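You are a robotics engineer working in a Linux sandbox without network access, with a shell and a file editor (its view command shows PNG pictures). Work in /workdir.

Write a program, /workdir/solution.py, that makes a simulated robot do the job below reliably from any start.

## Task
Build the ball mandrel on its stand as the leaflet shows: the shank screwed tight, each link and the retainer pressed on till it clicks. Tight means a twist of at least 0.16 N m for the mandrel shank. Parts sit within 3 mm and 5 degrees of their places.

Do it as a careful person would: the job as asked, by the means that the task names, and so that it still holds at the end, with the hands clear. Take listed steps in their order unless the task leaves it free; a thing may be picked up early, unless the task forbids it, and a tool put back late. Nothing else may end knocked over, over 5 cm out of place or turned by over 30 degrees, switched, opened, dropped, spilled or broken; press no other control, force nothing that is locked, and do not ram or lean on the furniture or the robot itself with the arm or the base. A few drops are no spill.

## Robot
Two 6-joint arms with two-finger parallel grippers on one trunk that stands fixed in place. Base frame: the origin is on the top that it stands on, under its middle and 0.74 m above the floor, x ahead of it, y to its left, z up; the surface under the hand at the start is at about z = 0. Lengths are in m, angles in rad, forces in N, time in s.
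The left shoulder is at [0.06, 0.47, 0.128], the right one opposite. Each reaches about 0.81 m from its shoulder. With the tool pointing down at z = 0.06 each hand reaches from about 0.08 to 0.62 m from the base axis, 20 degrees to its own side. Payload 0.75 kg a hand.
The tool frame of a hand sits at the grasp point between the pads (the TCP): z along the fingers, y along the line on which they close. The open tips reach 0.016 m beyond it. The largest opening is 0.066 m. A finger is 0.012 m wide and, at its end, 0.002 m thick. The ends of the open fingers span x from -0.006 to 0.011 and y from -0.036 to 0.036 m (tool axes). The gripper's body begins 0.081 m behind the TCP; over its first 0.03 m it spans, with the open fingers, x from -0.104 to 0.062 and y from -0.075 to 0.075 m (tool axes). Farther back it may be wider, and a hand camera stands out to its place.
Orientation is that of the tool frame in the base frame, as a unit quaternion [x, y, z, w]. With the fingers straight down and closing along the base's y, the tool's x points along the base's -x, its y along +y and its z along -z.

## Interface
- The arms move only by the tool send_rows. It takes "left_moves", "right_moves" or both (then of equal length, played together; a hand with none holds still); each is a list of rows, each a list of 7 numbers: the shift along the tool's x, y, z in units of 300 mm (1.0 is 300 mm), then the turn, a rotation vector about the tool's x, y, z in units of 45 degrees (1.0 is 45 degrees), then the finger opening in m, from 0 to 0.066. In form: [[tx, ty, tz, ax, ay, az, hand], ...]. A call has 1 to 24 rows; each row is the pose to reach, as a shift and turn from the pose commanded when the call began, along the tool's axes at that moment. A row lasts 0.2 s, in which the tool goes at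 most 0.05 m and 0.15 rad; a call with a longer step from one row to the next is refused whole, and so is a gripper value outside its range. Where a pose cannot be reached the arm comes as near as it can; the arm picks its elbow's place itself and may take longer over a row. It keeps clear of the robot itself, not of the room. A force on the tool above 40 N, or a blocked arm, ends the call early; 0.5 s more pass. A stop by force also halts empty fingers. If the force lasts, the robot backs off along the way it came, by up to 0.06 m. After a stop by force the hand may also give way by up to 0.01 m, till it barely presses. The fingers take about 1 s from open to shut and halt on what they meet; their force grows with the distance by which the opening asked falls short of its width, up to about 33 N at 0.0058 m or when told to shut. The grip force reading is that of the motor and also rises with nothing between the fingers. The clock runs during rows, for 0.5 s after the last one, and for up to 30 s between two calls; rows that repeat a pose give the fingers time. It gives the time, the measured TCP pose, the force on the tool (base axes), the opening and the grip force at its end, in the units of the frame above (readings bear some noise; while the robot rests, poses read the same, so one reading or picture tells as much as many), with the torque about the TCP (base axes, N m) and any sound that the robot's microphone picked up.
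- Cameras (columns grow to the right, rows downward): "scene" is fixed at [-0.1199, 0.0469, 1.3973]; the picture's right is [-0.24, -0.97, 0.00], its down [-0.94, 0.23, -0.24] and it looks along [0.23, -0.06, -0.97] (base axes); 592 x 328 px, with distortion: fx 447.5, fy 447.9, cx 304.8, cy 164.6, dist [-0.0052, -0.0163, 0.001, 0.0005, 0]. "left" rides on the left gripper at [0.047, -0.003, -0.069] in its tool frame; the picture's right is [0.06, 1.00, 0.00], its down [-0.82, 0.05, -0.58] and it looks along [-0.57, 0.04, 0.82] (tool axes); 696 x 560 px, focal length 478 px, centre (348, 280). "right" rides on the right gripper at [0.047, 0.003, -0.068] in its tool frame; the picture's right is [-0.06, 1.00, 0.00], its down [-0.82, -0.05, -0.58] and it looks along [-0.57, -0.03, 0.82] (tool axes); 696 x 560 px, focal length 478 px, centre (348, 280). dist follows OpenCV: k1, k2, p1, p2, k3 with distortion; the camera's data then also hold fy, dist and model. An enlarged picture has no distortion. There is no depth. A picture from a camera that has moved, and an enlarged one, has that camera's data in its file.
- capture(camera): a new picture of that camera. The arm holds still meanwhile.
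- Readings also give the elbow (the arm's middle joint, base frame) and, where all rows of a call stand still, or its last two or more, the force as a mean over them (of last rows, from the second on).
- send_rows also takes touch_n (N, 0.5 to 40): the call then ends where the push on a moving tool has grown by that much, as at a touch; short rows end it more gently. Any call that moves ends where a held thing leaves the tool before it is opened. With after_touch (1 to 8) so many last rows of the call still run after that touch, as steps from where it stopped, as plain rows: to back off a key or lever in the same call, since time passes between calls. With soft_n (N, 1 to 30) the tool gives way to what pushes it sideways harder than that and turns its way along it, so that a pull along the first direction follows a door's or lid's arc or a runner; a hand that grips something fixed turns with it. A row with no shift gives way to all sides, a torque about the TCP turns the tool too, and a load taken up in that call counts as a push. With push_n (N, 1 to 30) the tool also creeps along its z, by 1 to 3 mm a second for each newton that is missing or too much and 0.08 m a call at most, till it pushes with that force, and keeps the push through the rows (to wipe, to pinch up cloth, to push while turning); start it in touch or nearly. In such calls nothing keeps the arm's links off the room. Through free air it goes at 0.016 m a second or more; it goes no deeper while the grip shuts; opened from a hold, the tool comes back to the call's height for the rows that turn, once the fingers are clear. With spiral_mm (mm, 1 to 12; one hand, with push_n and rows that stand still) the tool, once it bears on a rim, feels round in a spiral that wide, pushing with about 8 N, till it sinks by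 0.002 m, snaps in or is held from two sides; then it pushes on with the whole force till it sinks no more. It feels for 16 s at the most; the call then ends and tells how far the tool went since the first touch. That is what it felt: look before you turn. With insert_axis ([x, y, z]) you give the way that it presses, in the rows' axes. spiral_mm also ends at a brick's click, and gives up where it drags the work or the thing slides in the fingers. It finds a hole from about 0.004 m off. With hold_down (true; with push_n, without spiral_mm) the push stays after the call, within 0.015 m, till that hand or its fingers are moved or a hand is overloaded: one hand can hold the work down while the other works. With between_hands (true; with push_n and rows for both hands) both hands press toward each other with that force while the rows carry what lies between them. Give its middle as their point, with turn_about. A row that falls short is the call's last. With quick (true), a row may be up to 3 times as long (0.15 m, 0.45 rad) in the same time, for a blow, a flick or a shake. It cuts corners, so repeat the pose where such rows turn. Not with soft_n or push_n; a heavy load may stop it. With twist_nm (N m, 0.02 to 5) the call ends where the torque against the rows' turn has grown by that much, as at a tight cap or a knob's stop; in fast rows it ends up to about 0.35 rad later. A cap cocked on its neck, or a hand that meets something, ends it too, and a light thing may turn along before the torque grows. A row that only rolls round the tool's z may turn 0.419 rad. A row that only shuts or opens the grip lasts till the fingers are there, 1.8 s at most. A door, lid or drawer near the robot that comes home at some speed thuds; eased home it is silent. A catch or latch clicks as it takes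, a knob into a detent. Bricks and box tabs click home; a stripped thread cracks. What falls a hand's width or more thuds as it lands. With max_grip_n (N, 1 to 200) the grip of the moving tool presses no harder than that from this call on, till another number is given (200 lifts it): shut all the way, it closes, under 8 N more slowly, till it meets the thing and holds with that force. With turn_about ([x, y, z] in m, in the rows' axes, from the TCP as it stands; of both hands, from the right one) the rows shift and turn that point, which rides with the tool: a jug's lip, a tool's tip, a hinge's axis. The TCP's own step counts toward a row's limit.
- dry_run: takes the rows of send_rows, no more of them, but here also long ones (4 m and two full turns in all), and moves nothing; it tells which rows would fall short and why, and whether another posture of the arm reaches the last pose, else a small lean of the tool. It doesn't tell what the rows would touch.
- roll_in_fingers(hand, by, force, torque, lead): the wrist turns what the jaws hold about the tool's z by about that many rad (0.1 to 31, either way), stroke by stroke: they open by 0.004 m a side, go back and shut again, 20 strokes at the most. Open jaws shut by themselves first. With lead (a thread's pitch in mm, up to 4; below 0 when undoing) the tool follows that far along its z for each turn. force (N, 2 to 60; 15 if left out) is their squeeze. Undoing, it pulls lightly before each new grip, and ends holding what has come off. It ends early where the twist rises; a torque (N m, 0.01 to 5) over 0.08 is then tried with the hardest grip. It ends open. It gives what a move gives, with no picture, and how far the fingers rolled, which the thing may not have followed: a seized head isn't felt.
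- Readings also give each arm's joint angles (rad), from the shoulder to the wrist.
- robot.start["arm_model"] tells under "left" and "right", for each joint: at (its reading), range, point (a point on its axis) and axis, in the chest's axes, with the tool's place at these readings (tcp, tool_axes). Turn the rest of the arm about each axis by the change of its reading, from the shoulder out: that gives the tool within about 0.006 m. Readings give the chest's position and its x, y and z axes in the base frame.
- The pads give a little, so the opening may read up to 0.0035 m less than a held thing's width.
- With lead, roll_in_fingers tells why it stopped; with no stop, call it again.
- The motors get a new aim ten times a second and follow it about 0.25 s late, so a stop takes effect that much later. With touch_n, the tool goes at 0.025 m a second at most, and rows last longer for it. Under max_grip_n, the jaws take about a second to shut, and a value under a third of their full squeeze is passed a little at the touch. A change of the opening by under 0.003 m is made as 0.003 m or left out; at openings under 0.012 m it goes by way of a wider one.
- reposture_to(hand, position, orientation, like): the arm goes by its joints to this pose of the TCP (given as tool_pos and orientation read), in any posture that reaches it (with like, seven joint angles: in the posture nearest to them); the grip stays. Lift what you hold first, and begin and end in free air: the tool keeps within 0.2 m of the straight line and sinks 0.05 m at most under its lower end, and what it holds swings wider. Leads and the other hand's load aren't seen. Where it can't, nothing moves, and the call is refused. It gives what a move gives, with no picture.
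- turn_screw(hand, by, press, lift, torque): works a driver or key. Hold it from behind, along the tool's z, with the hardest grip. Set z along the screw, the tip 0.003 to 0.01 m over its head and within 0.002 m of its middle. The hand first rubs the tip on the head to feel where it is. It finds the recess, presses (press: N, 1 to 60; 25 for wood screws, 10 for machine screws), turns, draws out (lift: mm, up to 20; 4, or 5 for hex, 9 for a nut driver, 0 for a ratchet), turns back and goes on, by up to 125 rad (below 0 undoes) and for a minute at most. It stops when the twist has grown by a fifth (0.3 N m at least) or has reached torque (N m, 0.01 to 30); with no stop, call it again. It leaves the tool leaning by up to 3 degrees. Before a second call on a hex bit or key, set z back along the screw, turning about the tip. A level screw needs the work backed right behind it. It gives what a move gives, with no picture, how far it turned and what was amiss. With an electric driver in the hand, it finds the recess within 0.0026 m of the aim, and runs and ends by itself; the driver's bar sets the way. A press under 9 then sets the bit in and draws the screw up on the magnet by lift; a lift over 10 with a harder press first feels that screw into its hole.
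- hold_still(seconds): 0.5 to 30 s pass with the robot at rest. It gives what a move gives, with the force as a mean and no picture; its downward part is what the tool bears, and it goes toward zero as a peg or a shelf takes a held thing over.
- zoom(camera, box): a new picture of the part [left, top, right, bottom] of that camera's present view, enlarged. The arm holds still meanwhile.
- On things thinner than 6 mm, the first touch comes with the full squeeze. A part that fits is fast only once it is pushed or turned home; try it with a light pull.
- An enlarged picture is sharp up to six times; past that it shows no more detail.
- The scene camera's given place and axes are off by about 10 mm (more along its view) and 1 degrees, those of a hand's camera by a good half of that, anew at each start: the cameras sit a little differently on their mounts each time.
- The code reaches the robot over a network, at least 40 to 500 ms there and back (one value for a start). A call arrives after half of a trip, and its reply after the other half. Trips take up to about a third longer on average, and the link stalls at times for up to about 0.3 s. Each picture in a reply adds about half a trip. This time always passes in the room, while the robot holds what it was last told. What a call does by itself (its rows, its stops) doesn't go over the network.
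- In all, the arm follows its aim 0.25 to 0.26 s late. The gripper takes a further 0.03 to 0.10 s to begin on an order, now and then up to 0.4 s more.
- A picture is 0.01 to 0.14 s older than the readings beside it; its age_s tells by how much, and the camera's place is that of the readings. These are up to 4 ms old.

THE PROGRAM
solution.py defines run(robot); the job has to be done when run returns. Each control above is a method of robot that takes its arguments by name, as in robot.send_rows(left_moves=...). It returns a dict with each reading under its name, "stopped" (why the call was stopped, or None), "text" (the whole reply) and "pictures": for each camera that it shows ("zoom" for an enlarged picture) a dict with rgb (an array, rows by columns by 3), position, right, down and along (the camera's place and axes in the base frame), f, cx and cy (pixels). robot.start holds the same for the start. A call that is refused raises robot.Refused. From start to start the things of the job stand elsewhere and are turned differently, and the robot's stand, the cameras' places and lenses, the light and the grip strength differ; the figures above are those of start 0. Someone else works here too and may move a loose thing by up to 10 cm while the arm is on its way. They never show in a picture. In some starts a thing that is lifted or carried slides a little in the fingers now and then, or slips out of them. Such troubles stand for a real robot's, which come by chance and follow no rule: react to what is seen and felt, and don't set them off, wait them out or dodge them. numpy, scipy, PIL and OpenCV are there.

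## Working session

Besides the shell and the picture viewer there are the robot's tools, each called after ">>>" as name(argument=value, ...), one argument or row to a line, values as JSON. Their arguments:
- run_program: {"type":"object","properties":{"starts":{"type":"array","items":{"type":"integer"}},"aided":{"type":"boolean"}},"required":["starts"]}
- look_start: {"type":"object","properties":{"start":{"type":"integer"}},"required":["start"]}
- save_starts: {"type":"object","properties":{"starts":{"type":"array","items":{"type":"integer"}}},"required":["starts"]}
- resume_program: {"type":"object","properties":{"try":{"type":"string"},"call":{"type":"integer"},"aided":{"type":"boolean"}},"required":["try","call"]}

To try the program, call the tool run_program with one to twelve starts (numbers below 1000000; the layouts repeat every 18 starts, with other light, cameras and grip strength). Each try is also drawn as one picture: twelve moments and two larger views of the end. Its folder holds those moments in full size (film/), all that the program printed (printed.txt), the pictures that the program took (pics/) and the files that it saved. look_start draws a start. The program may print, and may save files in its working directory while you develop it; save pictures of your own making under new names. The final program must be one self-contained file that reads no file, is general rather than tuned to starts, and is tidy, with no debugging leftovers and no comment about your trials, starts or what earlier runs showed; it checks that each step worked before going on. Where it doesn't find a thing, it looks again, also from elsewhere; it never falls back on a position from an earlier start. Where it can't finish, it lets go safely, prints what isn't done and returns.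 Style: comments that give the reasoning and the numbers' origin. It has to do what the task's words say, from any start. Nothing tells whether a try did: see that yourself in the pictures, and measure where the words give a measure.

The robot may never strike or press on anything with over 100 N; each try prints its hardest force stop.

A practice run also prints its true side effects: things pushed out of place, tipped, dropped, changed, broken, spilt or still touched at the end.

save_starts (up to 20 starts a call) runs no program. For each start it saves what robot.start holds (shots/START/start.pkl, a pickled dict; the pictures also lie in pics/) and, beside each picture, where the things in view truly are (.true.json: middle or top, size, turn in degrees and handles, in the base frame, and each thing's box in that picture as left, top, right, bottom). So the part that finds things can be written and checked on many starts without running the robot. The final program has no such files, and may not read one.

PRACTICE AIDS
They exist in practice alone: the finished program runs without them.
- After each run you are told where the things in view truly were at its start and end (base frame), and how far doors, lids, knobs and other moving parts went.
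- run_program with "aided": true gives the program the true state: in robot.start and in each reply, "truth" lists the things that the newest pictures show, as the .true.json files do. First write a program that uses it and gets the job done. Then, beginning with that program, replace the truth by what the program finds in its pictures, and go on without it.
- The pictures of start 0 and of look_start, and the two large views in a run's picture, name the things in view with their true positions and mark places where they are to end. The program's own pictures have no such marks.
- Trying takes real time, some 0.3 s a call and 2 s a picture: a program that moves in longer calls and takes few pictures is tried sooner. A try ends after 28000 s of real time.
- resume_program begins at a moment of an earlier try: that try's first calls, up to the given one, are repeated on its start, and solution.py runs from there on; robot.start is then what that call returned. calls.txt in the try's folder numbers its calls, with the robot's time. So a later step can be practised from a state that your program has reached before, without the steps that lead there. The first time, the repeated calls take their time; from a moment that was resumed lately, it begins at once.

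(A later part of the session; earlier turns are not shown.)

```bash
cd /workdir && cat src/i_job.py
```

```text
# ---------------------------------------------------------------- the job

ORDER = ["shank", "ball", "steel link", "ball", "black link", "ball", "retainer"]

# pads: how high on the part it is gripped (mm); the shank near its centre of mass, or it swivels.
# depth: how far along the tool's z that point lies (mm); the tips stay some 4 mm off the table.
# slants: the least, best and greatest angle (degrees) between the fingers and the part's axis. At the
#   best one the hand's camera sees the part's mouth; beyond the others the fingers meet the stack.
# seat: the height (mm) of the face that carries the next part.
# free: how far (mm) it goes over the top of the stack before it meets a close fit.
# caught: how much farther (mm) it has to go to stay there when let go.
Handling = namedtuple("Handling", "pads depth slants seat free caught")
HANDLING = {"shank": Handling(34, 8, (-110, 68, 110), 60, 0, 5.5),
            "ball": Handling(9, 11, (-110, 25, 110), 18, 10, 2),
            "steel link": Handling(10, 9.5, (-92, 78, 85), 14, 0, 6),
            "black link": Handling(10, 9.5, (-92, 78, 85), 14, 0, 6),
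            "retainer": Handling(9, 11, (-92, 25, 85), 18, 0, 6)}
PITCHES = np.arange(-35, 46, 10) * DEG      # within these the hand's body clears the table
# Steps back from a grip (tool axes): till the tips are about to pass the part, till they are clear
# of it, and till the camera has all of it in sight.
NEAR, BACK, SIGHT = frame(-0.022 * UP), frame(-0.045 * UP), frame([0.02, 0, -0.06])
LEANS = (0, 12, 24, 36, -12, -24)   # degrees, for a hand that comes down over the stack
LEAD = 1.75 * MM                    # the stud's thread is M12

Grasp = namedtuple("Grasp", "cost arm part hold opening fits")


def slant(held):
    """The angle from the fingers to the axis of a part at that pose in the tool, about the tool's y."""
    return float(np.arctan2(-held[0, 2], -held[2, 2]))


def carrying(held, mouth, yaw):
    """The tool pose, heading that way, in which a part in the fingers stands upright at a point."""
    axes = tool_axes(yaw, slant(held))
    axes = rot(swing(axes @ held[:3, 2], UP)) @ axes
    return frame(mouth - axes @ held[:3, 3], axes)


def awkwardness(joints):
    return 0.25 * abs(joints[3]) + 0.1 * abs(joints[5]) + max(0, 0.8 - joints[4]) + max(0, 1.0 - joints[2])


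class Job(Bench):

    def __init__(self, robot):
        super().__init__(robot)
        self.done, self.came_tight = 0, False

    def seat(self, count):
        """Where a part belongs that has so many others under it."""
        height = POST_TOP + sum(HANDLING[kind].seat for kind in ORDER[:count]) * MM
        return self.room.stand[:3, 3] + height * UP

    def top(self):
        return max([STUD_TOP] + [part.pose[2, 3] + part.shape.height for part in self.room.stack])

    def withdraw(self, arm):
        """Leaves close quarters by the way that was noted on coming."""
        if arm.exit is not None:
            (pose, opening), arm.exit = arm.exit, None
            if arm.held is None and arm.grip < opening:
                arm.fingers(opening)
            arm.settle(pose, 6, 6, tries=3, pace=0.02)

    # ------------------------------------------------------------ picking up and putting down

    def placings(self, arm, held):
        """(cost, heading, posture over the stack, posture at the seat) for putting a held part on, best first."""
        room, found = self.room, []
        seat = self.seat(len(room.stack))
        distances, beside = room.gauge(arm, self.arms), room.gauge(arm, self.arms + room.stack)
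        for yaw in np.arange(0, 360, 10) * DEG:
            over, down = (arm.solve(carrying(held, point, yaw), 0.2) for point in (self.over_stack(), seat))
            if over is not None and down is not None:
                clearance = min(distances(arm.balls(over)).min(), beside(arm.balls(down)[FINGER_COUNT:]).min())
                if clearance > 0.008:
                    found.append((40 * max(0, 0.03 - clearance) + awkwardness(down), yaw, over, down))
        return sorted(found, key=lambda option: option[0])

    def over_stack(self):
        return self.room.stand[:3, 3] + (self.top() + 0.03) * UP

    def grasps(self, part):
        """The ways to take a loose part, best first. Those that don't fit the stand serve to move it."""
        handling, shape, found, placings = HANDLING[part.kind], part.shape, [], {}
        lying, (least, best, most) = abs(part.tilt - np.pi / 2) < 1, handling.slants
        for arm in self.arms:
            distances = self.room.gauge(arm, self.arms + [part])
            for turn, pitch in product(range(0, 360, 90 if lying else 15), PITCHES):
                lengthwise = lying and turn % 180 == 90
                width = shape.height if lengthwise else 2 * shape.radius
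                axes = tool_axes(part.yaw + turn * DEG, pitch)
                point = put(part.pose, shape.middle if lengthwise else handling.pads * MM * UP)
                point[2] = max(point[2], handling.pads * MM if part.tilt == 0 else 9 * MM)
                pose = frame(point - axes @ [TIPS[0], 0, handling.depth * MM], axes)
                stops = [arm.solve(pose @ back) for back in (np.eye(4), NEAR, SIGHT)]
                if any(joints is None for joints in stops) or width > OPEN - 0.01:
                    continue
                # The fingers open less widely where something lies close by.
                for play in (9 * MM, 6 * MM, 3.5 * MM):
                    gaps = np.array([distances(arm.balls(joints, width + 2 * play)) for joints in stops])
                    fingers, hand = gaps[:, :FINGER_COUNT, :-1].min(), gaps[:, FINGER_COUNT:].min()
                    if fingers > 0.4 * play:
                        break
                if fingers < MM or hand < 0.008:
                    continue
                held = inv(pose) @ part.pose
                angle = round(slant(held) / DEG)
                if not lengthwise and least < angle < most and (arm, angle) not in placings:
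                    placings[arm, angle] = self.placings(arm, held)
                fits = not lengthwise and bool(placings.get((arm, angle)))
                cost = (abs(abs(angle) - best) / 30 + 1.0 * (angle < -10) + awkwardness(stops[0])
                        + 40 * max(0, 0.02 - hand) + 100 * max(0, 0.015 - fingers - play)
                        + (3 if part.kind == "shank" else 1.5) * norm(point - arm.chain.shoulder)
                        + (placings[arm, angle][0][0] if fits else 10))
                found.append(Grasp(cost, arm, part, inv(held), width + 2 * play, fits))
        return sorted(found, key=lambda grasp: grasp.cost)

    def doubt(self, part):
        """Forgets a loose part; it takes a better fit to believe in one there again."""
        self.room.loose.remove(part)
        self.letdowns.append(part.middle)

    def see_loose(self, arm, part, afresh):
        """Sets a loose part's pose right from the hand's camera; tells whether it lay about as thought."""
        view, before, tilt = arm.look(), Part(part.kind, part.pose), round(part.tilt / DEG)
        view.blockers.append((STAND, self.room.stand))
        if afresh:
            fit = max(see_resting(view, part.kind, part.middle, tilt, 0.025),
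                      locate(view, part.shape, [part.pose], part.shape.bulk, 0.012, doubt((8, 8, 2), (1.5, 1.5, 8))),
                      key=support)
            part.pose = as_it_rests(view, part.kind, fit, tilt).pose
        spread = doubt((8, 8, 2), (1.5, 1.5, 5))
        fit = max(locate(view, part.shape, [part.pose], part.shape.bulk, 6 * MM, spread),
                  refine(view, part.shape, part.pose, part.shape.bulk, part.pose, spread, 0.7 * MM), key=support)
        light, warmth = tint(view, part.shape, fit.pose)
        log("  loose", round(fit.score, 2), fmt(gap(fit.pose, before.pose))[:3], round(light, 2), round(warmth, 2)); snap("loose", view, (part.shape, fit.pose))  #DEV
        if fit.score < 0.55:
            part.pose = before.pose
            self.doubt(part)
            raise Trouble("the %s is no longer where it was" % part.kind)
        yaw = bearing(fit.pose[:3, 2]) if 0 < tilt < 180 else before.yaw
        part.pose = resting(part.shape, fit.pivot, yaw, before.tilt)
        # The hand's height is a little off, and it is the height as the hand sees it that counts.
        part.pose[2, 3] += np.clip(fit.pivot[2] - part.middle[2], -2 * MM, 2 * MM) * (not afresh)
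        return norm(part.middle - before.middle) < 0.015 and abs(wrap(yaw - before.yaw)) < 15 * DEG

    def see_held(self, arm, view):
        """Where the part sits in the fingers: it swivels and slides there."""
        held, pose = arm.held, arm.pose @ arm.held.pose
        pivot = HANDLING[held.kind].pads * MM * UP
        for swivels, reach in (((-12, -6, 0, 6, 12), 0.008), (range(-60, 61, 6), 0.02)):
            guesses = [guess for angle in swivels for guess in at_depths(
                view, turned(pose, angle * DEG * arm.pose[:3, 1], put(pose, pivot)), pivot, (-4, 0, 4))]
            fit = locate(view, held.shape, guesses, pivot, reach, doubt(4, 8), tries=3)
            if fit.score > 0.45:
                break
        seen = inv(arm.pose) @ fit.pose
        log("  held", round(fit.score, 2), (put(seen, pivot) / MM).round(1), "slant", round(slant(seen) / DEG, 1), "side", round(seen[1, 2] / DEG, 1), "w", arm.opening); snap("held", view, (held.shape, fit.pose))  #DEV
        if fit.score > 0.35:
            upright = turned(held.pose, swing(held.pose[:3, 2], seen[:3, 2]), np.zeros(3))
            held.pose = shifted(upright, put(seen, pivot) - put(upright, pivot))

    def shut_on(self, arm, part, width):
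        arm.fingers(0)
        # The pads give by up to 3.5 mm.
        if not -5 * MM < arm.opening - width < 2 * MM:
            raise Trouble("the fingers did not close on the %s as they should" % part.kind)

    def pick(self, parts):
        """Takes one of the parts by the best grasp to which there is a way; gives that grasp."""
        for grasp in sorted((grasp for part in parts for grasp in self.grasps(part)), key=lambda g: g.cost)[:12]:
            arm, part = grasp.arm, grasp.part
            self.park(self.other(arm))
            arm.grip = min(grasp.opening, OPEN)
            before, at = (arm.chain.inverse(part.pose @ grasp.hold @ back) for back in (SIGHT, np.eye(4)))
            if self.room.go(arm, before, [at]):
                break
        else:
            for part in parts:
                self.doubt(part)
            raise Trouble("there is no way to take the %s" % parts[0].kind)
        log("pick", part.kind, arm.name, "slant", round(slant(inv(grasp.hold)) / DEG), "cost", round(grasp.cost, 2), "open", round(grasp.opening, 3), at.round(2), part.middle.round(3))  #DEV
        arm.settle(part.pose @ grasp.hold @ SIGHT, 4, 4)
        arm.exit = (arm.pose, arm.grip)
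        if not self.see_loose(arm, part, afresh=True):
            raise Trouble("the %s lies otherwise than it seemed" % part.kind)
        arm.settle(part.pose @ grasp.hold @ NEAR, 1.5, 3)
        if not self.see_loose(arm, part, afresh=False):
            raise Trouble("the %s has moved" % part.kind)
        arm.settle(part.pose @ grasp.hold, 1, 1.2, pace=0.008)
        self.room.loose.remove(part)
        self.shut_on(arm, part, 2 * part.shape.radius if abs(grasp.hold[2, 1]) < 0.5 else part.shape.height)
        log("  shut", arm.opening, fmt(gap(part.pose @ grasp.hold, arm.pose)), round(arm.pushing, 1))  #DEV
        arm.held, arm.exit = Part(part.kind, inv(arm.pose) @ part.pose), None
        # Far out, a lift straight up would stretch the arm further.
        inward = unit((arm.chain.shoulder - part.middle) * [1, 1, 0]) * np.clip(1.1 - arm.joints[2], 0, 0.4) * 0.05
        arm.step(np.r_[0.075 * UP + inward, 0, 0, 0], pace=0.011)
        self.see_held(arm, arm.look())
        return grasp

    def lower(self, arm, goal, entry, firm):
        """Lets a held part down toward a pose till it bears on something with firm (N). Nothing can
        touch it while it is more than entry above that pose, so the push read there is all friction."""
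        friction = -np.inf
        for _ in range(45):
            miss = arm.miss(goal)
            left = -miss[2]
            if left > entry + 1.5 * MM or friction == -np.inf:
                friction = max(friction, arm.pushing)
            log("    ", fmt(miss)[:5], round(arm.pushing, 1), round(friction, 1))  #DEV
            if arm.pushing > min(friction + firm, 20) or left < -MM or arm.cut_short:
                return
            if left < entry - 4 * MM:
                # Once it is on, the pin guides it and the hand has to follow.
                arm.nudge(shifted(goal, -miss[:3] - 3.5 * MM * UP), rest=2)
            else:
                wait = entry < left < entry + 4 * MM and norm(miss[:2]) > MM
                arm.nudge(shifted(goal, (left - (0.3 if wait else 2) * MM) * UP), rest=2)

    def put_down(self, arm):
        """Lays the held part on a free piece of the table, in the best rest that this grip allows."""
        held, room, found = arm.held, self.room, []

        def tilt(pitch):
            return np.arccos(np.clip((tool_axes(0, pitch) @ held.pose[:3, 2])[2], -1, 1))

        pitch = min(np.arange(-35, 46) * DEG, key=lambda pitch: min(
            abs(tilt(pitch) / DEG - rest) + 6 * k for k, rest in enumerate(RESTS[held.kind])))
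        height = resting(held.shape, (0, 0), 0, tilt(pitch))[2, 3]
        self.park(self.other(arm))
        distances = room.gauge(arm)
        for x, y, yaw in room.dice.uniform([0.05, -0.3, -np.pi], [0.55, 0.3, np.pi], (400, 3)):
            axes = tool_axes(yaw, pitch)
            pose = frame([x, y, height] - axes @ held.pose[:3, 3], axes)
            over, down = (arm.solve(shifted(pose, up * UP), 0.2) for up in (0.05, 0))
            if over is not None and down is not None:
                hand = distances(arm.balls(down)[FINGER_COUNT:]).min()
                part = distances(put_balls(pose, held.balls))[:, :-1].min()
                if min(hand, part / 4) > 0.008:
                    found.append((awkwardness(down) + 3 * np.hypot(x - 0.2, y) + 20 * max(0, 0.07 - part), pose, over, down))
        for _, pose, over, down in sorted(found, key=lambda option: option[0])[:6]:
            if room.go(arm, over, [down]):
                break
        else:
            raise Trouble("there is no place to put the %s down" % held.kind)
        log("put down", held.kind, pose[:3, 3].round(3), round(tilt(pitch) / DEG))  #DEV
        arm.settle(shifted(pose, 0.012 * UP), 3, 3)
        self.lower(arm, shifted(pose, -3 * MM * UP), 7 * MM, 3)
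        self.let_go(arm)

    def let_go(self, arm):
        arm.held, arm.exit = None, (arm.pose @ BACK, arm.opening + 0.016)
        self.withdraw(arm)

    def fetch(self, kind):
        """Gives the arm that holds a part of that kind, in a grip that fits the stand."""
        for arm in self.arms:
            if arm.held is not None:
< truncated lines 261-354 >
...at[2] + 0.01, 45 * DEG).values()
                try:
                    found = (self.against_stack(views, part, len(stack) - 1, upright, (0.7, 0.7, 8))
                             or self.against_stack(views, part, len(stack) - 1, askew, (2, 2, 8)))
                except Hidden:
                    continue
                absent = found is None
                if not absent:
                    offset, axis = found
                    log("  inspect", part.kind, round(np.arccos(axis[2]) / DEG), (offset / MM).round(2))  #DEV
                    part.pose = frame(seat + max(offset[2], 0) * UP)
                    if offset[2] > 4 * MM and axis[2] < np.cos(7 * DEG):
                        part.pose = frame(seat + offset, rot(swing(UP, axis)))
                    return offset[2]
        if not absent:
            raise Trouble("the %s on the stack cannot be made out" % part.kind)
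        return np.inf

    # ------------------------------------------------------------ putting a part on

    def true_mouth(self, arm):
        """How far the held part's mouth is, against the stack, from where the arm's joints put it."""
        views = self.views(self.top())
        self.see_held(arm, views[arm] if arm in views else arm.look())
        part = Part(arm.held.kind, arm.pose @ arm.held.pose)
        found = self.against_stack(views.values(), part, len(self.room.stack), [part.pose], (3, 3, 2))
        if found is None:
            raise Trouble("the %s cannot be made out in the fingers" % part.kind)
        offset = found[0]
        log("  mouth off", (offset / MM).round(1), "at", ((part.pose[:3, 3] + offset - self.room.stand[:3, 3] - self.top() * UP) / MM).round(1))  #DEV
        return offset

    def thread_on(self, arm, yaw):
        """Gets the held part's bore over the top of the stack, far enough to let go."""
        held, seat, handling = arm.held, self.seat(len(self.room.stack)), HANDLING[arm.held.kind]
        top, offset = self.top() - seat[2], np.zeros(3)
        entry = top - handling.free * MM
        # The chamfers catch from 2 mm off. If they don't, the aim is varied by about half that.
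        for attempt, aside in enumerate([0 * X, 0 * X, X, -X, Y, -Y]):
            for _ in range(3):
                arm.settle(carrying(held.pose, seat - offset + (top + 8 * MM) * UP, yaw), 1.5, 2, pace=0.008)
                last, offset = offset, self.true_mouth(arm)
                if norm(offset - last) < 3 * MM and abs(arm.miss(carrying(held.pose, seat, yaw))[3:5]).max() < 3 * DEG:
                    break
            self.lower(arm, carrying(held.pose, seat - offset + 1.3 * MM * aside, yaw), entry, 4 + attempt)
            mouth = self.true_mouth(arm) + (arm.pose @ held.pose)[:3, 3] - seat
            if entry - mouth[2] > handling.caught * MM and norm(mouth[:2]) < 3.5 * MM:
                return
            arm.step(np.r_[(top - mouth[2] + 8 * MM) * UP, 0, 0, 0], pace=0.008)
        raise Trouble("the %s does not go on" % held.kind)

    def put_on(self, arm):
        held, stack = arm.held, self.room.stack
        self.listen()
        self.park(self.other(arm))
        for _, yaw, over, down in self.placings(arm, held.pose)[:5]:
            if self.room.go(arm, over, [down]):
                break
        else:
            raise Trouble("there is no way to the stand with the %s" % held.kind)
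        log("carry", held.kind, round(yaw / DEG), round(_, 2), down.round(2))  #DEV
        arm.exit = (carrying(held.pose, self.over_stack(), yaw), arm.opening + 0.016)
        try:
            self.watch(self.other(arm), yaw)
            self.thread_on(arm, yaw)
            self.let_go(arm)
        finally:
            # Also a part that slipped out here may have landed on the pin: the next look tells.
            if arm.held is None:
                stack.append(Part(held.kind, frame(self.seat(len(stack)))))

    # ------------------------------------------------------------ screwing and pressing

    def from_above(self, height, opening, leans, tips):
        """Brings a hand down over the top part till the point tips(lean) of the tool is on the part's
        axis at that height. Far from the shoulder the hand has to lean. Gives the arm and its pose."""
        room, found = self.room, []
        part, axis = room.stack[-1], room.stand[:3, 3]

        def pose(point, yaw, lean):
            return frame(point - tool_axes(yaw, lean) @ tips(lean), tool_axes(yaw, lean))

        for arm in self.arms:
            distances = room.gauge(arm, self.arms + room.stack)
            for yaw, lean, more in product(np.arange(0, 360, 15) * DEG, np.array(leans) * DEG, (0, 15 * DEG, 30 * DEG)):
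                coming = lean + np.copysign(more, lean)
                over = arm.solve(pose(axis + (self.top() + 0.025) * UP, yaw, coming))
                down = arm.solve(pose(axis + height * UP, yaw, lean))
                if over is not None and down is not None and abs(coming) < 50 * DEG:
                    clearance = min(distances(arm.balls(joints, opening)).min() for joints in (over, down))
                    if clearance > 0.008:
                        cost = (awkwardness(down) + 3 * abs(coming) + 40 * max(0, 0.03 - clearance)
                                + 2 * norm(axis - arm.chain.shoulder) + 0.5 * (coming < 0))
                        found.append((cost, arm, yaw, lean, over, down))
        for _, arm, yaw, lean, over, down in sorted(found, key=lambda option: option[0])[:8]:
            self.park(self.other(arm))
            arm.grip = opening
            if room.go(arm, over, [down]):
                break
        else:
            raise Trouble("there is no way to the %s from above" % part.kind)
        log("above", part.kind, arm.name, round(yaw / DEG), round(lean / DEG), round(_, 2), down.round(2))  #DEV
        arm.exit, seen = (arm.chain.forward(over), opening), part.pose
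        arm.settle(shifted(arm.exit[0], -0.012 * UP), 2, 3)
        for up, level in ((8 * MM, 1.5), (0, 0.7)):
            view = arm.look()
            view.blockers += [(under.shape, under.pose) for under in room.stack[:-1]]
            fit = locate(view, part.shape, [seen], part.shape.bulk, 6 * MM, doubt((3, 3, 1.2), 2))
            log("  top", round(fit.score, 2), fmt(gap(fit.pose, part.pose))[:5]); snap("top", view, (part.shape, fit.pose))  #DEV
            seen = fit.pose if fit.score > 0.45 else seen
            goal = pose(put(seen, (height - part.pose[2, 3]) * UP), yaw, lean)
            arm.settle(shifted(goal, up * UP), level, 2, pace=0.008)
        part.pose = seen
        return arm, goal

    def take_off(self, part):
        """Lifts the top part off again, so that it is put on afresh."""
        handling, width = HANDLING[part.kind], 2 * part.shape.radius
        arm, _ = self.from_above(part.pose[2, 3] + handling.pads * MM, width + 0.016, LEANS,
                                 lambda lean: [TIPS[0], 0, handling.depth * MM])
        self.shut_on(arm, part, width)
        arm.held = Part(part.kind, inv(arm.pose) @ part.pose)
        arm.step(np.r_[0.045 * UP, 0, 0, 0], pace=0.005)
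        arm.exit = None
        self.room.stack.pop()

    def roll_range(self, arm):
        """The angles between which the hand can roll where it is."""
        distances, ends = self.room.gauge(arm, self.room.stack), []
        for way in (-1, 1):
            postures = [arm.joints]
            while abs(postures[-1][5] + 0.1 * way) < 2.75:
                ahead = postures[-1] + 0.1 * way * np.eye(6)[5]
                if distances(arm.balls(ahead)).min() < 0.012:
                    break
                postures.append(ahead)
            while len(postures) > 2 and not arm.allows([postures[-1]]):
                del postures[-2:]
            ends.append(postures[-1][5] * arm.chain.axes[5, 2])
        return sorted(ends)

    def tighten(self, arm, friction, end):
        """Turns on in small steps. Tells whether the twist came to 0.33 N m beyond the wrist's friction,
        twice what is asked for, or stayed over 0.22 N m while the pads slipped."""
        twists = []
        while len(twists) < 25 and arm.rolled < end + 0.2:
            arm.roll(0.03, rest=2)
            twists.append(arm.twisting - friction)
            log("   twist", round(twists[-1], 2), round(arm.rolled, 3), arm.opening)  #DEV
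            if twists[-1] > 0.33 or sum(twist > 0.22 for twist in twists) > 5:
                return True
            if len(twists) > 7 and max(twists[-3:]) < 0.1:
                break
        return False

    def screw(self, part):
        """Runs the shank down stroke by stroke, gripping it half way up its barrel."""
        opening = 0.056
        arm, goal = self.from_above(POST_TOP + 0.034, opening, (0,), lambda lean: TIPS[2] * UP)
        beginning, end = self.roll_range(arm)
        readings = []
        for _ in range(5):
            arm.roll(0.03, rest=2)
            readings.append(arm.twisting)
        friction = max(np.mean(readings[2:]), 0.05)
        log("screw", round(end, 2), round(beginning, 2), np.round(readings, 2))  #DEV
        home, gone = arm.rolled, 0.0
        if self.came_tight:
            # It came tight before it was down: it sits askew on the thread, and is backed out first.
            self.shut_on(arm, part, 2 * part.shape.radius)
            arm.roll(beginning - arm.rolled, LEAD)
            arm.fingers(opening)
        # Four or five turns take it down; far more mean that the thread hasn't taken.
        while gone < 8 * 2 * np.pi:
            arm.roll(beginning - arm.rolled)
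            arm.settle(frame(goal[:3, 3], rot(swing(arm.pose[:3, 2], -UP)) @ arm.pose[:3, :3]), 1.2, 3, tries=5)
            self.shut_on(arm, part, 2 * part.shape.radius)
            arm.roll(end - arm.rolled, LEAD, twist_nm=0.15)
            tight = arm.cut_short and self.tighten(arm, friction, end)
            gone += max(arm.rolled - beginning, 0.5)
            log("  stroke", round(arm.rolled, 2), fmt(gap(goal, arm.pose))[:3], round(arm.twisting, 2), tight)  #DEV
            if tight:
                self.came_tight = True
                arm.relax()
                break
            arm.fingers(opening)
        else:
            raise Trouble("the shank does not come tight")
        arm.fingers(opening)
        arm.roll(home - arm.rolled)
        self.withdraw(arm)

    def listen(self):
        for arm in self.arms:
            arm.heard = ""

    def clicked(self):
        return any(sound in arm.heard for arm in self.arms for sound in ("snap", "click"))

    def press(self, part):
        """Pushes the top part down with the fingertips till it clicks. They bear on a link's
        collar, shut round its shaft; on the retainer's crown, shut; on a ball's face, astride the shaft."""
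        ball = part.kind == "ball"
        face = part.pose[2, 3] + HANDLING[part.kind].seat * MM
        # A leaning finger bears with its lower corner.
        arm, goal = self.from_above(face + 4 * MM, 0.032, LEANS, lambda lean: TIPS + 4 * MM * np.sign(lean) * X)
        arm.fingers(0.022 if ball else 0)
        # The robot itself stops at 40 N. A link that is pushed askew stands on its rim and doesn't
        # click, so at the full force it is rocked to each side in turn.
        limit, rocks = (15, []) if ball else (35, [X, -2 * X, X, Y, -2 * Y, Y])
        for _ in range(30):
            lacking = limit - max(arm.pushing, norm(arm.wrench[:3]) - 2)
            if lacking > 1:
                arm.bear(goal, -min(lacking, 6) * UP)
            elif rocks:
                by = goal[:3, :3] @ rocks.pop(0) * [1, 1, 0]
                goal = shifted(goal, MM * by)
                arm.bear(goal, 4 * by + min(lacking, 0) * -UP)
            else:
                break
            miss = gap(goal, arm.pose)
            log("   push", fmt(miss)[:5], round(arm.pushing, 1), arm.wrench[:3].round(1), arm.heard)  #DEV
            sunk = miss[2] - (part.pose[2, 3] - self.seat(len(self.room.stack) - 1)[2])
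            if self.clicked() or arm.cut_short or sunk > 0.012 or norm(miss[:2]) > 6 * MM:
                break
        arm.relax()
        self.withdraw(arm)

    def finish(self, part):
        """Sees to it that the top part is home."""
        up = self.inspect()
        if up == np.inf:
            self.room.stack.pop()
            raise Trouble("the %s did not stay on" % part.kind)
        if part.tilt > 0:
            self.take_off(part)
            raise Trouble("the %s sat askew" % part.kind)
        if part.kind == "shank":
            self.screw(part)
            if self.inspect() > 1.5 * MM:
                raise Trouble("the shank is tight before it is down")
        elif part.kind == "ball":
            if up > 1.5 * MM:
                self.press(part)
                if self.inspect() > 2 * MM:
                    self.take_off(part)
                    raise Trouble("a ball stuck on its way down")
        else:
            # Unclicked it stands only 0.7 mm higher, so the sound has to tell.
            if up > 2.5 * MM:
                self.listen()
            if not self.clicked():
                self.press(part)
                if self.inspect() > 2.5 * MM or not self.clicked():
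                    raise Trouble("the %s does not click home" % part.kind)

    # ------------------------------------------------------------ the whole

    def clear_up(self):
        """Gets both hands empty and out of the way, as far as that can be done."""
        for action, arm in product((self.withdraw, self.put_down, self.park, self.park), self.arms):
            try:
                if action != self.put_down or arm.held is not None:
                    action(arm)
            except (Trouble, self.robot.Refused) as trouble:
                log("  clear_up:", trouble)  #DEV
                continue

    def build(self):
        stack, setbacks = self.room.stack, 0
        while self.done < len(ORDER):
            try:
                if len(stack) == self.done:
                    self.put_on(self.fetch(ORDER[self.done]))
                for arm in self.arms: checkpoint(self, "on%d" % self.done) if arm.side > 0 else 0  #DEV
                self.finish(stack[-1])
                self.done, setbacks = self.done + 1, 0
                checkpoint(self, "done%d" % self.done)  #DEV
            except (Trouble, self.robot.Refused) as trouble:
                log("TROUBLE", trouble)  #DEV
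                setbacks += 3 if isinstance(trouble, Lost) else 1
                if setbacks > 7:
                    raise
                self.clear_up()


def run(robot):
    robot = Spy(robot); _register()  #DEV
    job = Job(robot)
    try:
        job.prepare()
        checkpoint(job, "prepared")  #DEV
        job.build()
    except (Trouble, robot.Refused) as trouble:
        print("Stopped: %s. Not done: %s." % (trouble, ", ".join(ORDER[job.done:])))
    else:
        print("The mandrel is built.")
    finally: dump(robot)  #DEV
    job.clear_up()
```

```bash
cd /workdir && sed -n 255,360p src/i_job.py
```

```text
        self.withdraw(arm)

    def fetch(self, kind):
        """Gives the arm that holds a part of that kind, in a grip that fits the stand."""
        for arm in self.arms:
            if arm.held is not None:
                return arm
        for _ in range(4):
            # If looking for what is missing doesn't help, all that was known is doubted.
            for self.room.loose, self.letdowns in ((self.room.loose, self.letdowns), ([], [])):
                self.take_stock(ORDER[len(self.room.stack):])
                parts = [part for part in self.room.loose if part.kind == kind]
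                if parts:
                    break
            else:
                raise Lost("the %s is nowhere to be seen" % kind)
            grasp = self.pick(parts)
            if grasp.fits:
                return grasp.arm
            self.put_down(grasp.arm)
        raise Trouble("the %s cannot be taken in a way that fits the stand" % kind)

    # ------------------------------------------------------------ seeing the stack

    def watch(self, arm, across=None):
        """Brings an idle hand's camera to look at the stack's top from the side, if there is room.
        The working hand's camera, which heads across, judges distance poorly; this one makes up for it."""
        target, found, arm.grip = self.room.stand[:3, 3] + (self.top() - 0.005) * UP, [], OPEN
        distances, sight = self.room.gauge(arm), self.room.gauge(arm, self.room.stack)
        for side, (away, rise) in product(np.arange(10, 171, 10) * DEG * arm.side, ((0.3, 20), (0.38, 18), (0.24, 25))):
            # The camera looks 35 degrees off the fingers.
            axes = tool_axes(side + np.pi, (55 - rise) * DEG)
            pose = frame(target - axes @ put(arm.mount, away * UP), axes)
            joints = arm.solve(pose, 0.15)
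            if joints is not None:
                clearance = distances(arm.balls(joints)).min()
                line = sight(np.c_[np.linspace(target, put(pose, arm.mount[:3, 3]), 25)[3:], np.zeros(22)]).min()
                angle = 0 if across is None else abs(abs(wrap(side + np.pi - across)) - 115 * DEG)
                if clearance > 0.035 and line > 0.005:
                    found.append((angle + 30 * max(0, 0.03 - line) + 20 * max(0, 0.07 - clearance)
                                  + 0.15 * abs(joints - arm.joints).max() + 2 * abs(away - 0.3), joints))
        for _, joints in sorted(found, key=lambda option: option[0])[:4]:
            if abs(joints - arm.joints).max() < 0.1 or self.room.go(arm, joints):
                log("  watch", arm.name, round(_, 2))  #DEV
                return True
        log("  no watch")  #DEV
        return False

    def views(self, height, steepest=90 * DEG):
        """Pictures of the stack at that height, from the hands that are near and face it."""
        at, views = self.room.stand[:3, 3] + height * UP, {}
        for arm in self.arms:
            camera = arm.pose @ arm.mount
            local, slope = put(inv(camera), at), np.arcsin(unit(camera[:3, 3] - at)[2])
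            if 0 < local[2] < 0.45 and norm(local[:2]) < 0.55 * local[2] and slope < steepest:
                other = self.other(arm)
                views[arm] = arm.look(at, 0.12)
                views[arm].blockers += [(Block(corners), other.pose) for corners in both_fingers(FINGER_BULK, other.opening)]
        return views

    def against_stack(self, views, part, count, guesses, spread):
        """How far a part's mouth is from where its pose has it, and how its axis lies; None if it isn't at
        any of the guessed poses. Each picture measures it against the count parts under it, so that the
        camera's own place doesn't matter."""
        members = [(POST, self.room.stand)] + [(under.shape, under.pose) for under in self.room.stack[:count]]
        stack, mouth = Group(members[-3:]), part.pose[:3, 3]
        pivot = self.seat(count) + 5 * MM * UP
        weight, pull, fits = np.diag(1 / (np.array(spread) * MM) ** 2), np.zeros(3), []
        for view in views:
            fingers, view.blockers = view.blockers, view.blockers + [(part.shape, part.pose)]
            base = locate(view, stack, [frame()], pivot, 8 * MM, doubt(2, 0.7))
            view.blockers = fingers + [(stack, base.pose)]
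            fit = locate(view, part.shape, guesses, 4 * MM * UP, 7 * MM, doubt(2, 2), tries=3 + len(guesses) // 8)
            seen = (fit.pose[:3, 3] - mouth) - (base.pivot - pivot)
            log("   view", round(base.score, 2), round(fit.score, 2), "len", round(base.length / MM), round(fit.length / MM), "stack", ((base.pivot - pivot) / MM).round(1), "seen", (seen / MM).round(1), "tilt", (swing(part.pose[:3, 2], fit.pose[:3, 2]) / DEG).round(1)); snap("stack", view, (stack, base.pose), (part.shape, fit.pose))  #DEV
            view.blockers = fingers
            if base.score > 0.45 and min(base.length, fit.length) > 0.04:
                fits.append(fit)
                if fit.score > 0.4:
                    # Good to 0.35 mm across the line of sight, and to 3 per cent along it.
                    along = np.outer(*[unit(mouth - view.eye)] * 2)
                    trust = (np.eye(3) - along) / (0.35 * MM) ** 2 + along / (0.03 * norm(mouth - view.eye)) ** 2
                    weight, pull = weight + trust, pull + trust @ seen
        if not fits:
            raise Hidden("the stack cannot be made out")
        best = max(fits, key=lambda fit: fit.score)
        return (np.linalg.solve(weight, pull), best.pose[:3, 2]) if best.score > 0.4 else None

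    def inspect(self):
        """How far the top part stands over its seat: infinitely far if it isn't there."""
        stack, absent = self.room.stack, False
        part, seat = stack[-1], self.seat(len(stack) - 1)
        part.pose = frame(seat)
        upright = [frame(seat + rise * MM * UP) for rise in (0, 8, 16)]
        askew = [frame(seat + rise * MM * UP, rot(tilt * DEG * heading(way * DEG)))
                 for rise, tilt, way in product((6, 14, 21), (10, 22), range(0, 360, 45))]
        for arm in [None] + sorted(self.arms, key=lambda arm: norm(arm.pose[:3, 3] - seat)):
            if arm is None or self.watch(arm):
                # Heights are told well only from the side.
                views = self.views(seat[2] + 0.01, 45 * DEG).values()
                try:
                    found = (self.against_stack(views, part, len(stack) - 1, upright, (0.7, 0.7, 8))
                             or self.against_stack(views, part, len(stack) - 1, askew, (2, 2, 8)))
                except Hidden:
                    continue
                absent = found is None
```

```bash
cd /workdir && cat src/g_find.py src/f_room.py
```

```text
# ---------------------------------------------------------------- searching a picture

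def find_leaflet(view):
    """The likeliest pose of the leaflet, a bright, printed rectangle of known size and slope, and
    before it how well that fits: rim, print and edges each count up to 1."""
    light = np.log(view.smooth.min(2) + 10)
    size = int(0.05 * view.f / max(view.eye[2], 0.5)) | 1
    paper = cv2.morphologyEx(light, cv2.MORPH_CLOSE, np.ones((size, size), np.uint8))
    ink = cv2.blur(np.clip(paper - light - 0.12, 0, 0.3), (size, size))
    paper -= np.median(paper)

    def on_page(across, up):
        return PAGE[0] + np.outer(across, PAGE[1] - PAGE[0]) + np.outer(up, PAGE[3] - PAGE[0])

    # Samples 15 mm inside and outside the rim, and all over the page.
    steps, ones = np.linspace(0.08, 0.92, 8), np.ones(8)
    inner, outer = (on_page(np.r_[steps, steps, ones * by / 420, 1 - ones * by / 420],
                            np.r_[ones * by / 297, 1 - ones * by / 297, steps, steps]) for by in (15, -15))
    middle = on_page(*np.mgrid[0.1:0.9:6j, 0.12:0.8:4j].reshape(2, -1))
    places = np.c_[np.mgrid[-0.8:0.9:0.015, -0.7:0.7:0.015].reshape(2, -1).T, np.zeros(114 * 94)]
    places = places[(np.linalg.norm(places, axis=1) < 0.85) & view.inside(view.project(places), -60)]
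    found = []
    for yaw in np.arange(0, 360, 5) * DEG:
        turn = rot(yaw * UP)
        spots = places[unit((places - view.eye) * [1, 1, 0]) @ turn[:, 1] > -0.1]

        def sample(picture, points):
            pixels = view.project(spots[:, None] + points @ turn.T).astype(np.float32)
            return cv2.remap(picture, pixels, None, cv2.INTER_LINEAR, borderValue=np.nan)

        if len(spots):
            rim = np.nan_to_num(np.clip(sample(paper, inner) - sample(paper, outer), -0.1, 0.1) / 0.1, nan=0.2)
            printed = np.minimum(np.clip(sample(ink, middle) / 0.03, 0, 1), 1 + sample(paper, middle) / 0.15)
            spilt = np.clip(sample(ink, outer) / 0.06, 0, 1)
            merit = rim.mean(1) + np.nan_to_num(printed.clip(-1, 1), nan=0.4).mean(1) - 0.3 * np.nan_to_num(spilt).mean(1)
            found.append((merit.max(), frame(spots[merit.argmax()], turn)))
    rim = Lines(PAGE[[0, 1, 2, 3, 0]])
    fits = [(merit, refine(view, rim, pose, PAGE[:2].mean(0), pose, doubt((20, 20, 3), (0.5, 0.5, 5)), 0.008))
            for merit, pose in sorted(found, key=lambda item: -item[0])[:3]]
    merit, fit = max(fits, key=lambda item: item[0] + item[1].score)
    return merit + fit.score, flat(fit.pose)


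# The table within the arms' reach, in cells of 3 mm, at about the height of the parts' middles.
CELL = 3 * MM
TABLE = np.dstack([*np.mgrid[-0.3:0.75:CELL, -0.6:0.6:CELL], np.full((350, 400), 0.012)])


def spots(view, balls, hulls, large=False):
    """Places that differ from the table round them, the plainest first, each with its colour. large
    asks for brass of the stand's size. What lies behind the balls or the hulls (sets of corners) is left out."""
    covered = np.zeros(view.size[::-1], np.uint8)
    for ball in balls[view.depth(balls[:, :3]) > 1.5 * balls[:, 3]]:
        cv2.circle(covered, view.project(ball[:3]).astype(int), int(view.f * ball[3] / view.depth(ball[:3])), 1, -1)
    for corners in hulls:
        if view.depth(corners).min() > 0.01:
            cv2.fillConvexPoly(covered, cv2.convexHull(view.project(corners).astype(np.int32)), 1)
    pixels = view.project(TABLE).astype(np.float32)
    free = cv2.remap(covered, pixels, None, cv2.INTER_NEAREST, borderValue=1) == 0
    colours = view.colours(pixels)
    core = free & (np.linalg.norm(TABLE - [0.25, 0, 0], axis=2) < 0.3)
    if core.sum() < 500:
        return []
    table = np.median(colours[core], 0)
    colours[~free] = table

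    def against(ground):
        change = np.log((colours + 12) / (ground + 12.0))
        return change.mean(2), change[..., 0] - change[..., 2]

    light, warmth = against(table)
    bare = free & (abs(light) < 0.4) & (abs(warmth) < 0.12)
    if large:
        strength = cv2.GaussianBlur(warmth.clip(-0.4, 0.4), (0, 0), 0.025 / CELL)
    else:
        light, warmth = against(cv2.medianBlur(colours.astype(np.uint8), 45))
        strength = cv2.GaussianBlur(np.minimum(abs(light) + abs(warmth), 0.7), (0, 0), 0.006 / CELL)
        # Less whatever runs on straight for 12 cm: edges of the table, joints in the floor, poles.
        strokes = [cv2.line(np.zeros((41, 41), np.uint8), *(np.int32(20.5 + side * heading(angle)[:2])
                                                            for side in (-20, 20)), 1)
                   for angle in np.arange(0, 180, 10) * DEG]
        strength -= np.max([cv2.morphologyEx(strength, cv2.MORPH_OPEN, stroke) for stroke in strokes], 0)
        strength = cv2.GaussianBlur(strength, (0, 0), 0.008 / CELL)
    # A thing on the table has bare table on most sides; one on the floor or the next bench has not.
    around, apart = (81, 41) if large else (51, 13)
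    bare, free = (cv2.blur(np.float32(cells), (around, around)) for cells in (bare, free))
    strength *= np.clip((bare / (free + 0.01) - 0.35) / 0.35, 0, 1)
    peaks = np.argwhere((strength == cv2.dilate(strength, np.ones((apart, apart), np.uint8))) & (strength > 0.06))
    warmth = cv2.GaussianBlur(warmth, (0, 0), 0.01 / CELL)
    return [(TABLE[i, j], warmth[i, j]) for i, j in sorted(peaks, key=lambda peak: -strength[tuple(peak)])]


def tint(view, shape, pose):
    """How much lighter and how much warmer than its surroundings a thing looks (logarithms)."""
    inside = np.zeros(view.size[::-1], np.uint8)
    cv2.fillConvexPoly(inside, cv2.convexHull(outline(view, shape, pose, 2 * MM, True)[1].astype(np.int32)), 1)
    away = cv2.distanceTransform(1 - inside, cv2.DIST_L2, 3) * view.depth(pose[:3, 3]) / view.f
    thing, around = (np.log(view.smooth[pixels] + 12) for pixels in (inside > 0, (away > 3 * MM) & (away < 0.025)))
    if not len(thing) or not len(around):
        return 0.0, 0.0
    # Shadows are left out by taking the lighter parts of both.
    return (np.percentile(thing.mean(1), 70) - np.percentile(around.mean(1), 60),
            np.mean(thing[:, 0] - thing[:, 2]) - np.median(around[:, 0] - around[:, 2]))


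# The tilts (degrees) in which a part rests: a link lies on its collar and its ball end.
RESTS = {"shank": (90, 0), "steel link": (103, 0), "black link": (103, 0), "ball": (0, 90), "retainer": (0, 90, 180)}


def see_resting(view, kind, near, tilt, reach):
    """The best fit of a part that rests at that tilt with its bulk within reach of a point."""
    shape, spread = SHAPES[kind], doubt((20, 20, 6), (1.5, 1.5, 8))
    lying = 0 < tilt < 180
    fit = locate(view, shape, [resting(shape, near, yaw * DEG, tilt * DEG) for yaw in range(0, 360 * lying + 1, 15)],
                 shape.bulk, reach, spread, tries=8, grain=1.3 * MM)
    if lying and fit.score > 0.3:
        # Its gleams and its shadow run beside the true outline, and a barrel also fits end for end.
        yaw = bearing(fit.pose[:3, 2])
        poses = [resting(shape, fit.pivot + heading(yaw + k * np.pi / 2) * by * MM, yaw + flip, tilt * DEG)
                 for k in range(4) for by in ((2, 5) if k % 2 else (2, 5, 10, 14)) for flip in (0, np.pi)]
        fit = max((refine(view, shape, pose, shape.bulk, pose, spread, 1.5 * MM) for pose in poses + [fit.pose]),
                  key=support)
    return fit


def is_coloured_like(kind, light, warmth):
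    if kind == "retainer":
        return warmth < -0.35
    if kind in ("shank", "ball"):
        return warmth > 0.2
    return abs(warmth) < 0.25 and (light < -0.25) == (kind == "black link")


def as_it_rests(view, kind, fit, tilt):
    """The part that a fit stands for, slid along the line of sight till it rests on the table."""
    shape = SHAPES[kind]
    yaw = bearing(fit.pose[:3, 2]) if 0 < tilt < 180 else 0.0
    height = put(resting(shape, fit.pivot, yaw, tilt * DEG), shape.bulk)[2]
    return Part(kind, resting(shape, view.on_level(view.project(fit.pivot), height), yaw, tilt * DEG))


def identify(view, place, warmth, least):
    """The part that lies at a spot of that colour, if one fits with a score of least; else None.
    The shapes of the two links differ too little to tell them apart, so their colour does."""
    links = ["steel link", "black link"]
    kinds = ["shank", "ball"] * bool(warmth > 0.05) + links * bool(-0.25 < warmth < 0.4) + ["retainer"] * bool(warmth < -0.08)
    found = None
    for kind in kinds:
        for tilt in RESTS[kind]:
            fit = see_resting(view, kind, place, tilt, 0.02)
            # The rarer rests have plainer outlines, which fit by chance more easily.
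            merit = fit.score - 0.15 * (tilt != RESTS[kind][0])
            # So does the sliver of a part that would mostly be hidden.
            in_sight, whole = (len(outline(view, SHAPES[kind], fit.pose, 2 * MM, every)[0]) for every in (False, True))
            merit *= min(1, in_sight / (0.75 * whole + 1))
            for name in (links if kind in links else [kind]) * (merit > least):
                if is_coloured_like(name, *tint(view, SHAPES[kind], fit.pose)):
                    least, found = merit, as_it_rests(view, name, fit, tilt)
                    seen = tint(view, SHAPES[kind], fit.pose)  #DEV
    if found: log("  identified", found.kind, round(least, 2), found.middle.round(3), round(found.tilt / DEG), np.round(seen, 2))  #DEV
    return found


def see_stand(view, guesses, reach, spread):
    pivot = 0.02 * UP
    poses = [pose for guess in guesses for pose in at_depths(view, guess, pivot, (-15, 0, 15))]
    return max((refine(view, STAND, pose, pivot, pose, spread, 2 * MM, (8, 6, 5, 4, 3, 2, 1.5, 1.2, 1, 1))
                for _, pose in search(view, STAND, poses, pivot, reach, 2 * MM)[:3]), key=lambda fit: fit.score)
# ---------------------------------------------------------------- what stands where

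class Part:
    """One of the mandrel's parts. Its frame has the origin in the bottom face and z up its axis."""

    def __init__(self, kind, pose):
        self.kind, self.shape, self.pose = kind, SHAPES[kind], pose

    @property
    def middle(self):
        return put(self.pose, self.shape.bulk)

    @property
    def tilt(self):
        return float(np.arccos(np.clip(self.pose[2, 2], -1, 1)))

    @property
    def yaw(self):
        return bearing(np.cross(self.pose[:3, 1], UP))

    @property
    def balls(self):
        return put_balls(self.pose, self.shape.balls)


def resting(shape, point, yaw, tilt):
    """The pose of a shape on the table with its bulk over a point, its axis tilted toward yaw."""
    axes = rot(yaw * UP) @ rot(tilt * Y)
    place = np.array([point[0], point[1], 0]) - axes @ shape.bulk
    place[2] = (shape.r * np.sin(tilt) - shape.z * np.cos(tilt)).max()
    return frame(place, axes)


class Room:
    """The things that the arms have to keep off, and ways between them."""

    # The robot's own mast, which leans back by 15 degrees, and the arms' pedestals, as balls.
    BODY = np.array([[0, 0, 0.015, 0.05], [0, 0, 0.065, 0.038]]
                    + [[-0.27 * (z - 0.07), 0, z, 0.022] for z in np.arange(0.1, 0.7, 0.02)]
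                    + [[0.06, y, z, 0.065] for y in (-0.47, 0.47) for z in (0.02, 0.07, 0.12)]
                    + [[*([0.06, y, 0] + 0.075 * heading(k * np.pi / 6)), 0.03] for y in (-0.47, 0.47)
                       for k in range(12)])
    PLATE = np.array([[x, y, z] for x in (-40, 40) for y in (-60, 60) for z in (0, 17)]) * MM
    # On the way the arms pass over anything that may lie about unseen: the shank is 38 mm thick.
    LITTER = 0.038

    def __init__(self, arms):
        self.arms = arms
        self.stand = self.leaflet = None
        self.stack, self.loose = [], []
        self.margin = 0.04      # till the arms are surveyed
        self.dice = np.random.default_rng(0)

    def gauge(self, arm, but=()):
        """A function that tells how far each of some balls (rows) is from each thing (columns; the
        last one is the table), for all things but those named."""
        groups = [self.BODY] + [other.balls(other.joints) for other in self.arms if other not in (arm, *but)]
        groups += [part.balls for part in self.stack + self.loose if part not in but]
        blocks = []
        if self.stand is not None:
            groups.append(put_balls(self.stand, POST.balls))
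            blocks.append(Block(put(self.stand, self.PLATE)))
        if self.leaflet is not None:
            blocks.append(Block(put(self.leaflet, LEAFLET_BULK)))
        things, firsts = np.vstack(groups), np.cumsum([0] + [len(group) for group in groups[:-1]])

        def distances(balls):
            gaps = [np.minimum.reduceat(cdist(balls[:, :3], things[:, :3]) - things[:, 3], firsts, axis=1)]
            gaps += [(balls[:, :3] @ block.planes[:, :3].T + block.planes[:, 3]).max(1) for block in blocks]
            return np.column_stack(gaps + [balls[:, 2]]) - balls[:, 3:]
        return distances

    def routes(self, arm, goal):
        """Paths (lists of postures) from where an arm stands to a posture, simple ones first."""
        distances, load = self.gauge(arm), None if arm.held is None else arm.held.balls

        def gaps(joints):
            return distances(arm.balls(joints, max(arm.opening, arm.grip), load))

        start = arm.joints
        margins = np.full(gaps(start).shape[1], self.margin)
        margins[-1] += self.LITTER
        # Near the path's ends, each ball may come a little closer to each thing than it is there.
        ends = [(end, gaps(end) - 0.3 * abs(gaps(end)) - MM) for end in (start, goal)]

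        def free(a, b):
            for joints in np.linspace(a, b, int(abs(b - a).max() / 0.04) + 2):
                needed = np.minimum(*(tight + 0.06 * max(norm(joints - end) - 0.25, 0) for end, tight in ends))
                if (gaps(joints) < np.minimum(needed, margins)).any():
                    return False
            return True

        def raised(joints, by):
            return joints - by * np.eye(6)[1]

        def ideas():
            yield []
            for by in (0.15, 0.35, 0.6):
                yield [raised(start, by)]
                yield [raised(goal, by)]
                yield [raised(start, by), raised(goal, by)]
            for count in range(150):
                via = raised(start + self.dice.random(6) * (goal - start), 0.3) + self.dice.normal(0, 0.3, 6)
                yield [via] if count % 2 else [raised(start, 0.2), via, raised(goal, 0.2)]

        for vias in ideas():
            stops = [start] + vias + [goal]
            if (all(arm.chain.room(via) > 0.1 and via[4] > 0.25 and via[2] > 0.4 for via in vias)
                    and all(free(a, b) for a, b in zip(stops, stops[1:]))):
                yield stops[1:]

    def go(self, arm, goal, then=()):
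        """Takes an arm to a posture, if there is a way and the robot also lets it go on to those of then."""
        for path in islice(self.routes(arm, goal), 4):
            if arm.allows(path + list(then)):
                arm.travel(path)
                return True
        return False


class Survey:
    """The joints' zero errors put the hands some millimetres and degrees off their readings.
    Pictures of the stand from several postures give these errors, and the stand's pose with them."""

    def __init__(self, room):
        self.room, self.sights = room, []

    def add(self, arm, stand):
        self.sights.append((arm, arm.reading, arm.read_joints, inv(arm.pose) @ stand))
        arms = self.room.arms
        # The wrist's joints may be degrees off, those that carry the arm less.
        spread = np.tile([2, 1, 1, 3, 3, 3], 2) * DEG

        def stand_pose(x):
            return frame([x[0], x[1], 0], rot(x[2] * UP))

        def misfit(x):
            errors = dict(zip(arms, x[3:].reshape(2, 6)))
            gaps = [gap(by.corrected(reading, joints, errors[by]) @ seen, stand_pose(x)) / doubt(0.5, 0.2)
                    for by, reading, joints, seen in self.sights]
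            return np.r_[np.ravel(gaps), x[3:] / spread]

        first = np.r_[stand[:2, 3], bearing(stand[:3, 0]), np.ravel([each.errors for each in arms])]
        x = least_squares(misfit, first, loss="soft_l1", f_scale=2, x_scale=0.01).x
        self.room.stand = stand_pose(x)
        for each, errors in zip(arms, x[3:].reshape(2, 6)):
            each.errors = errors
        return misfit(x)
```

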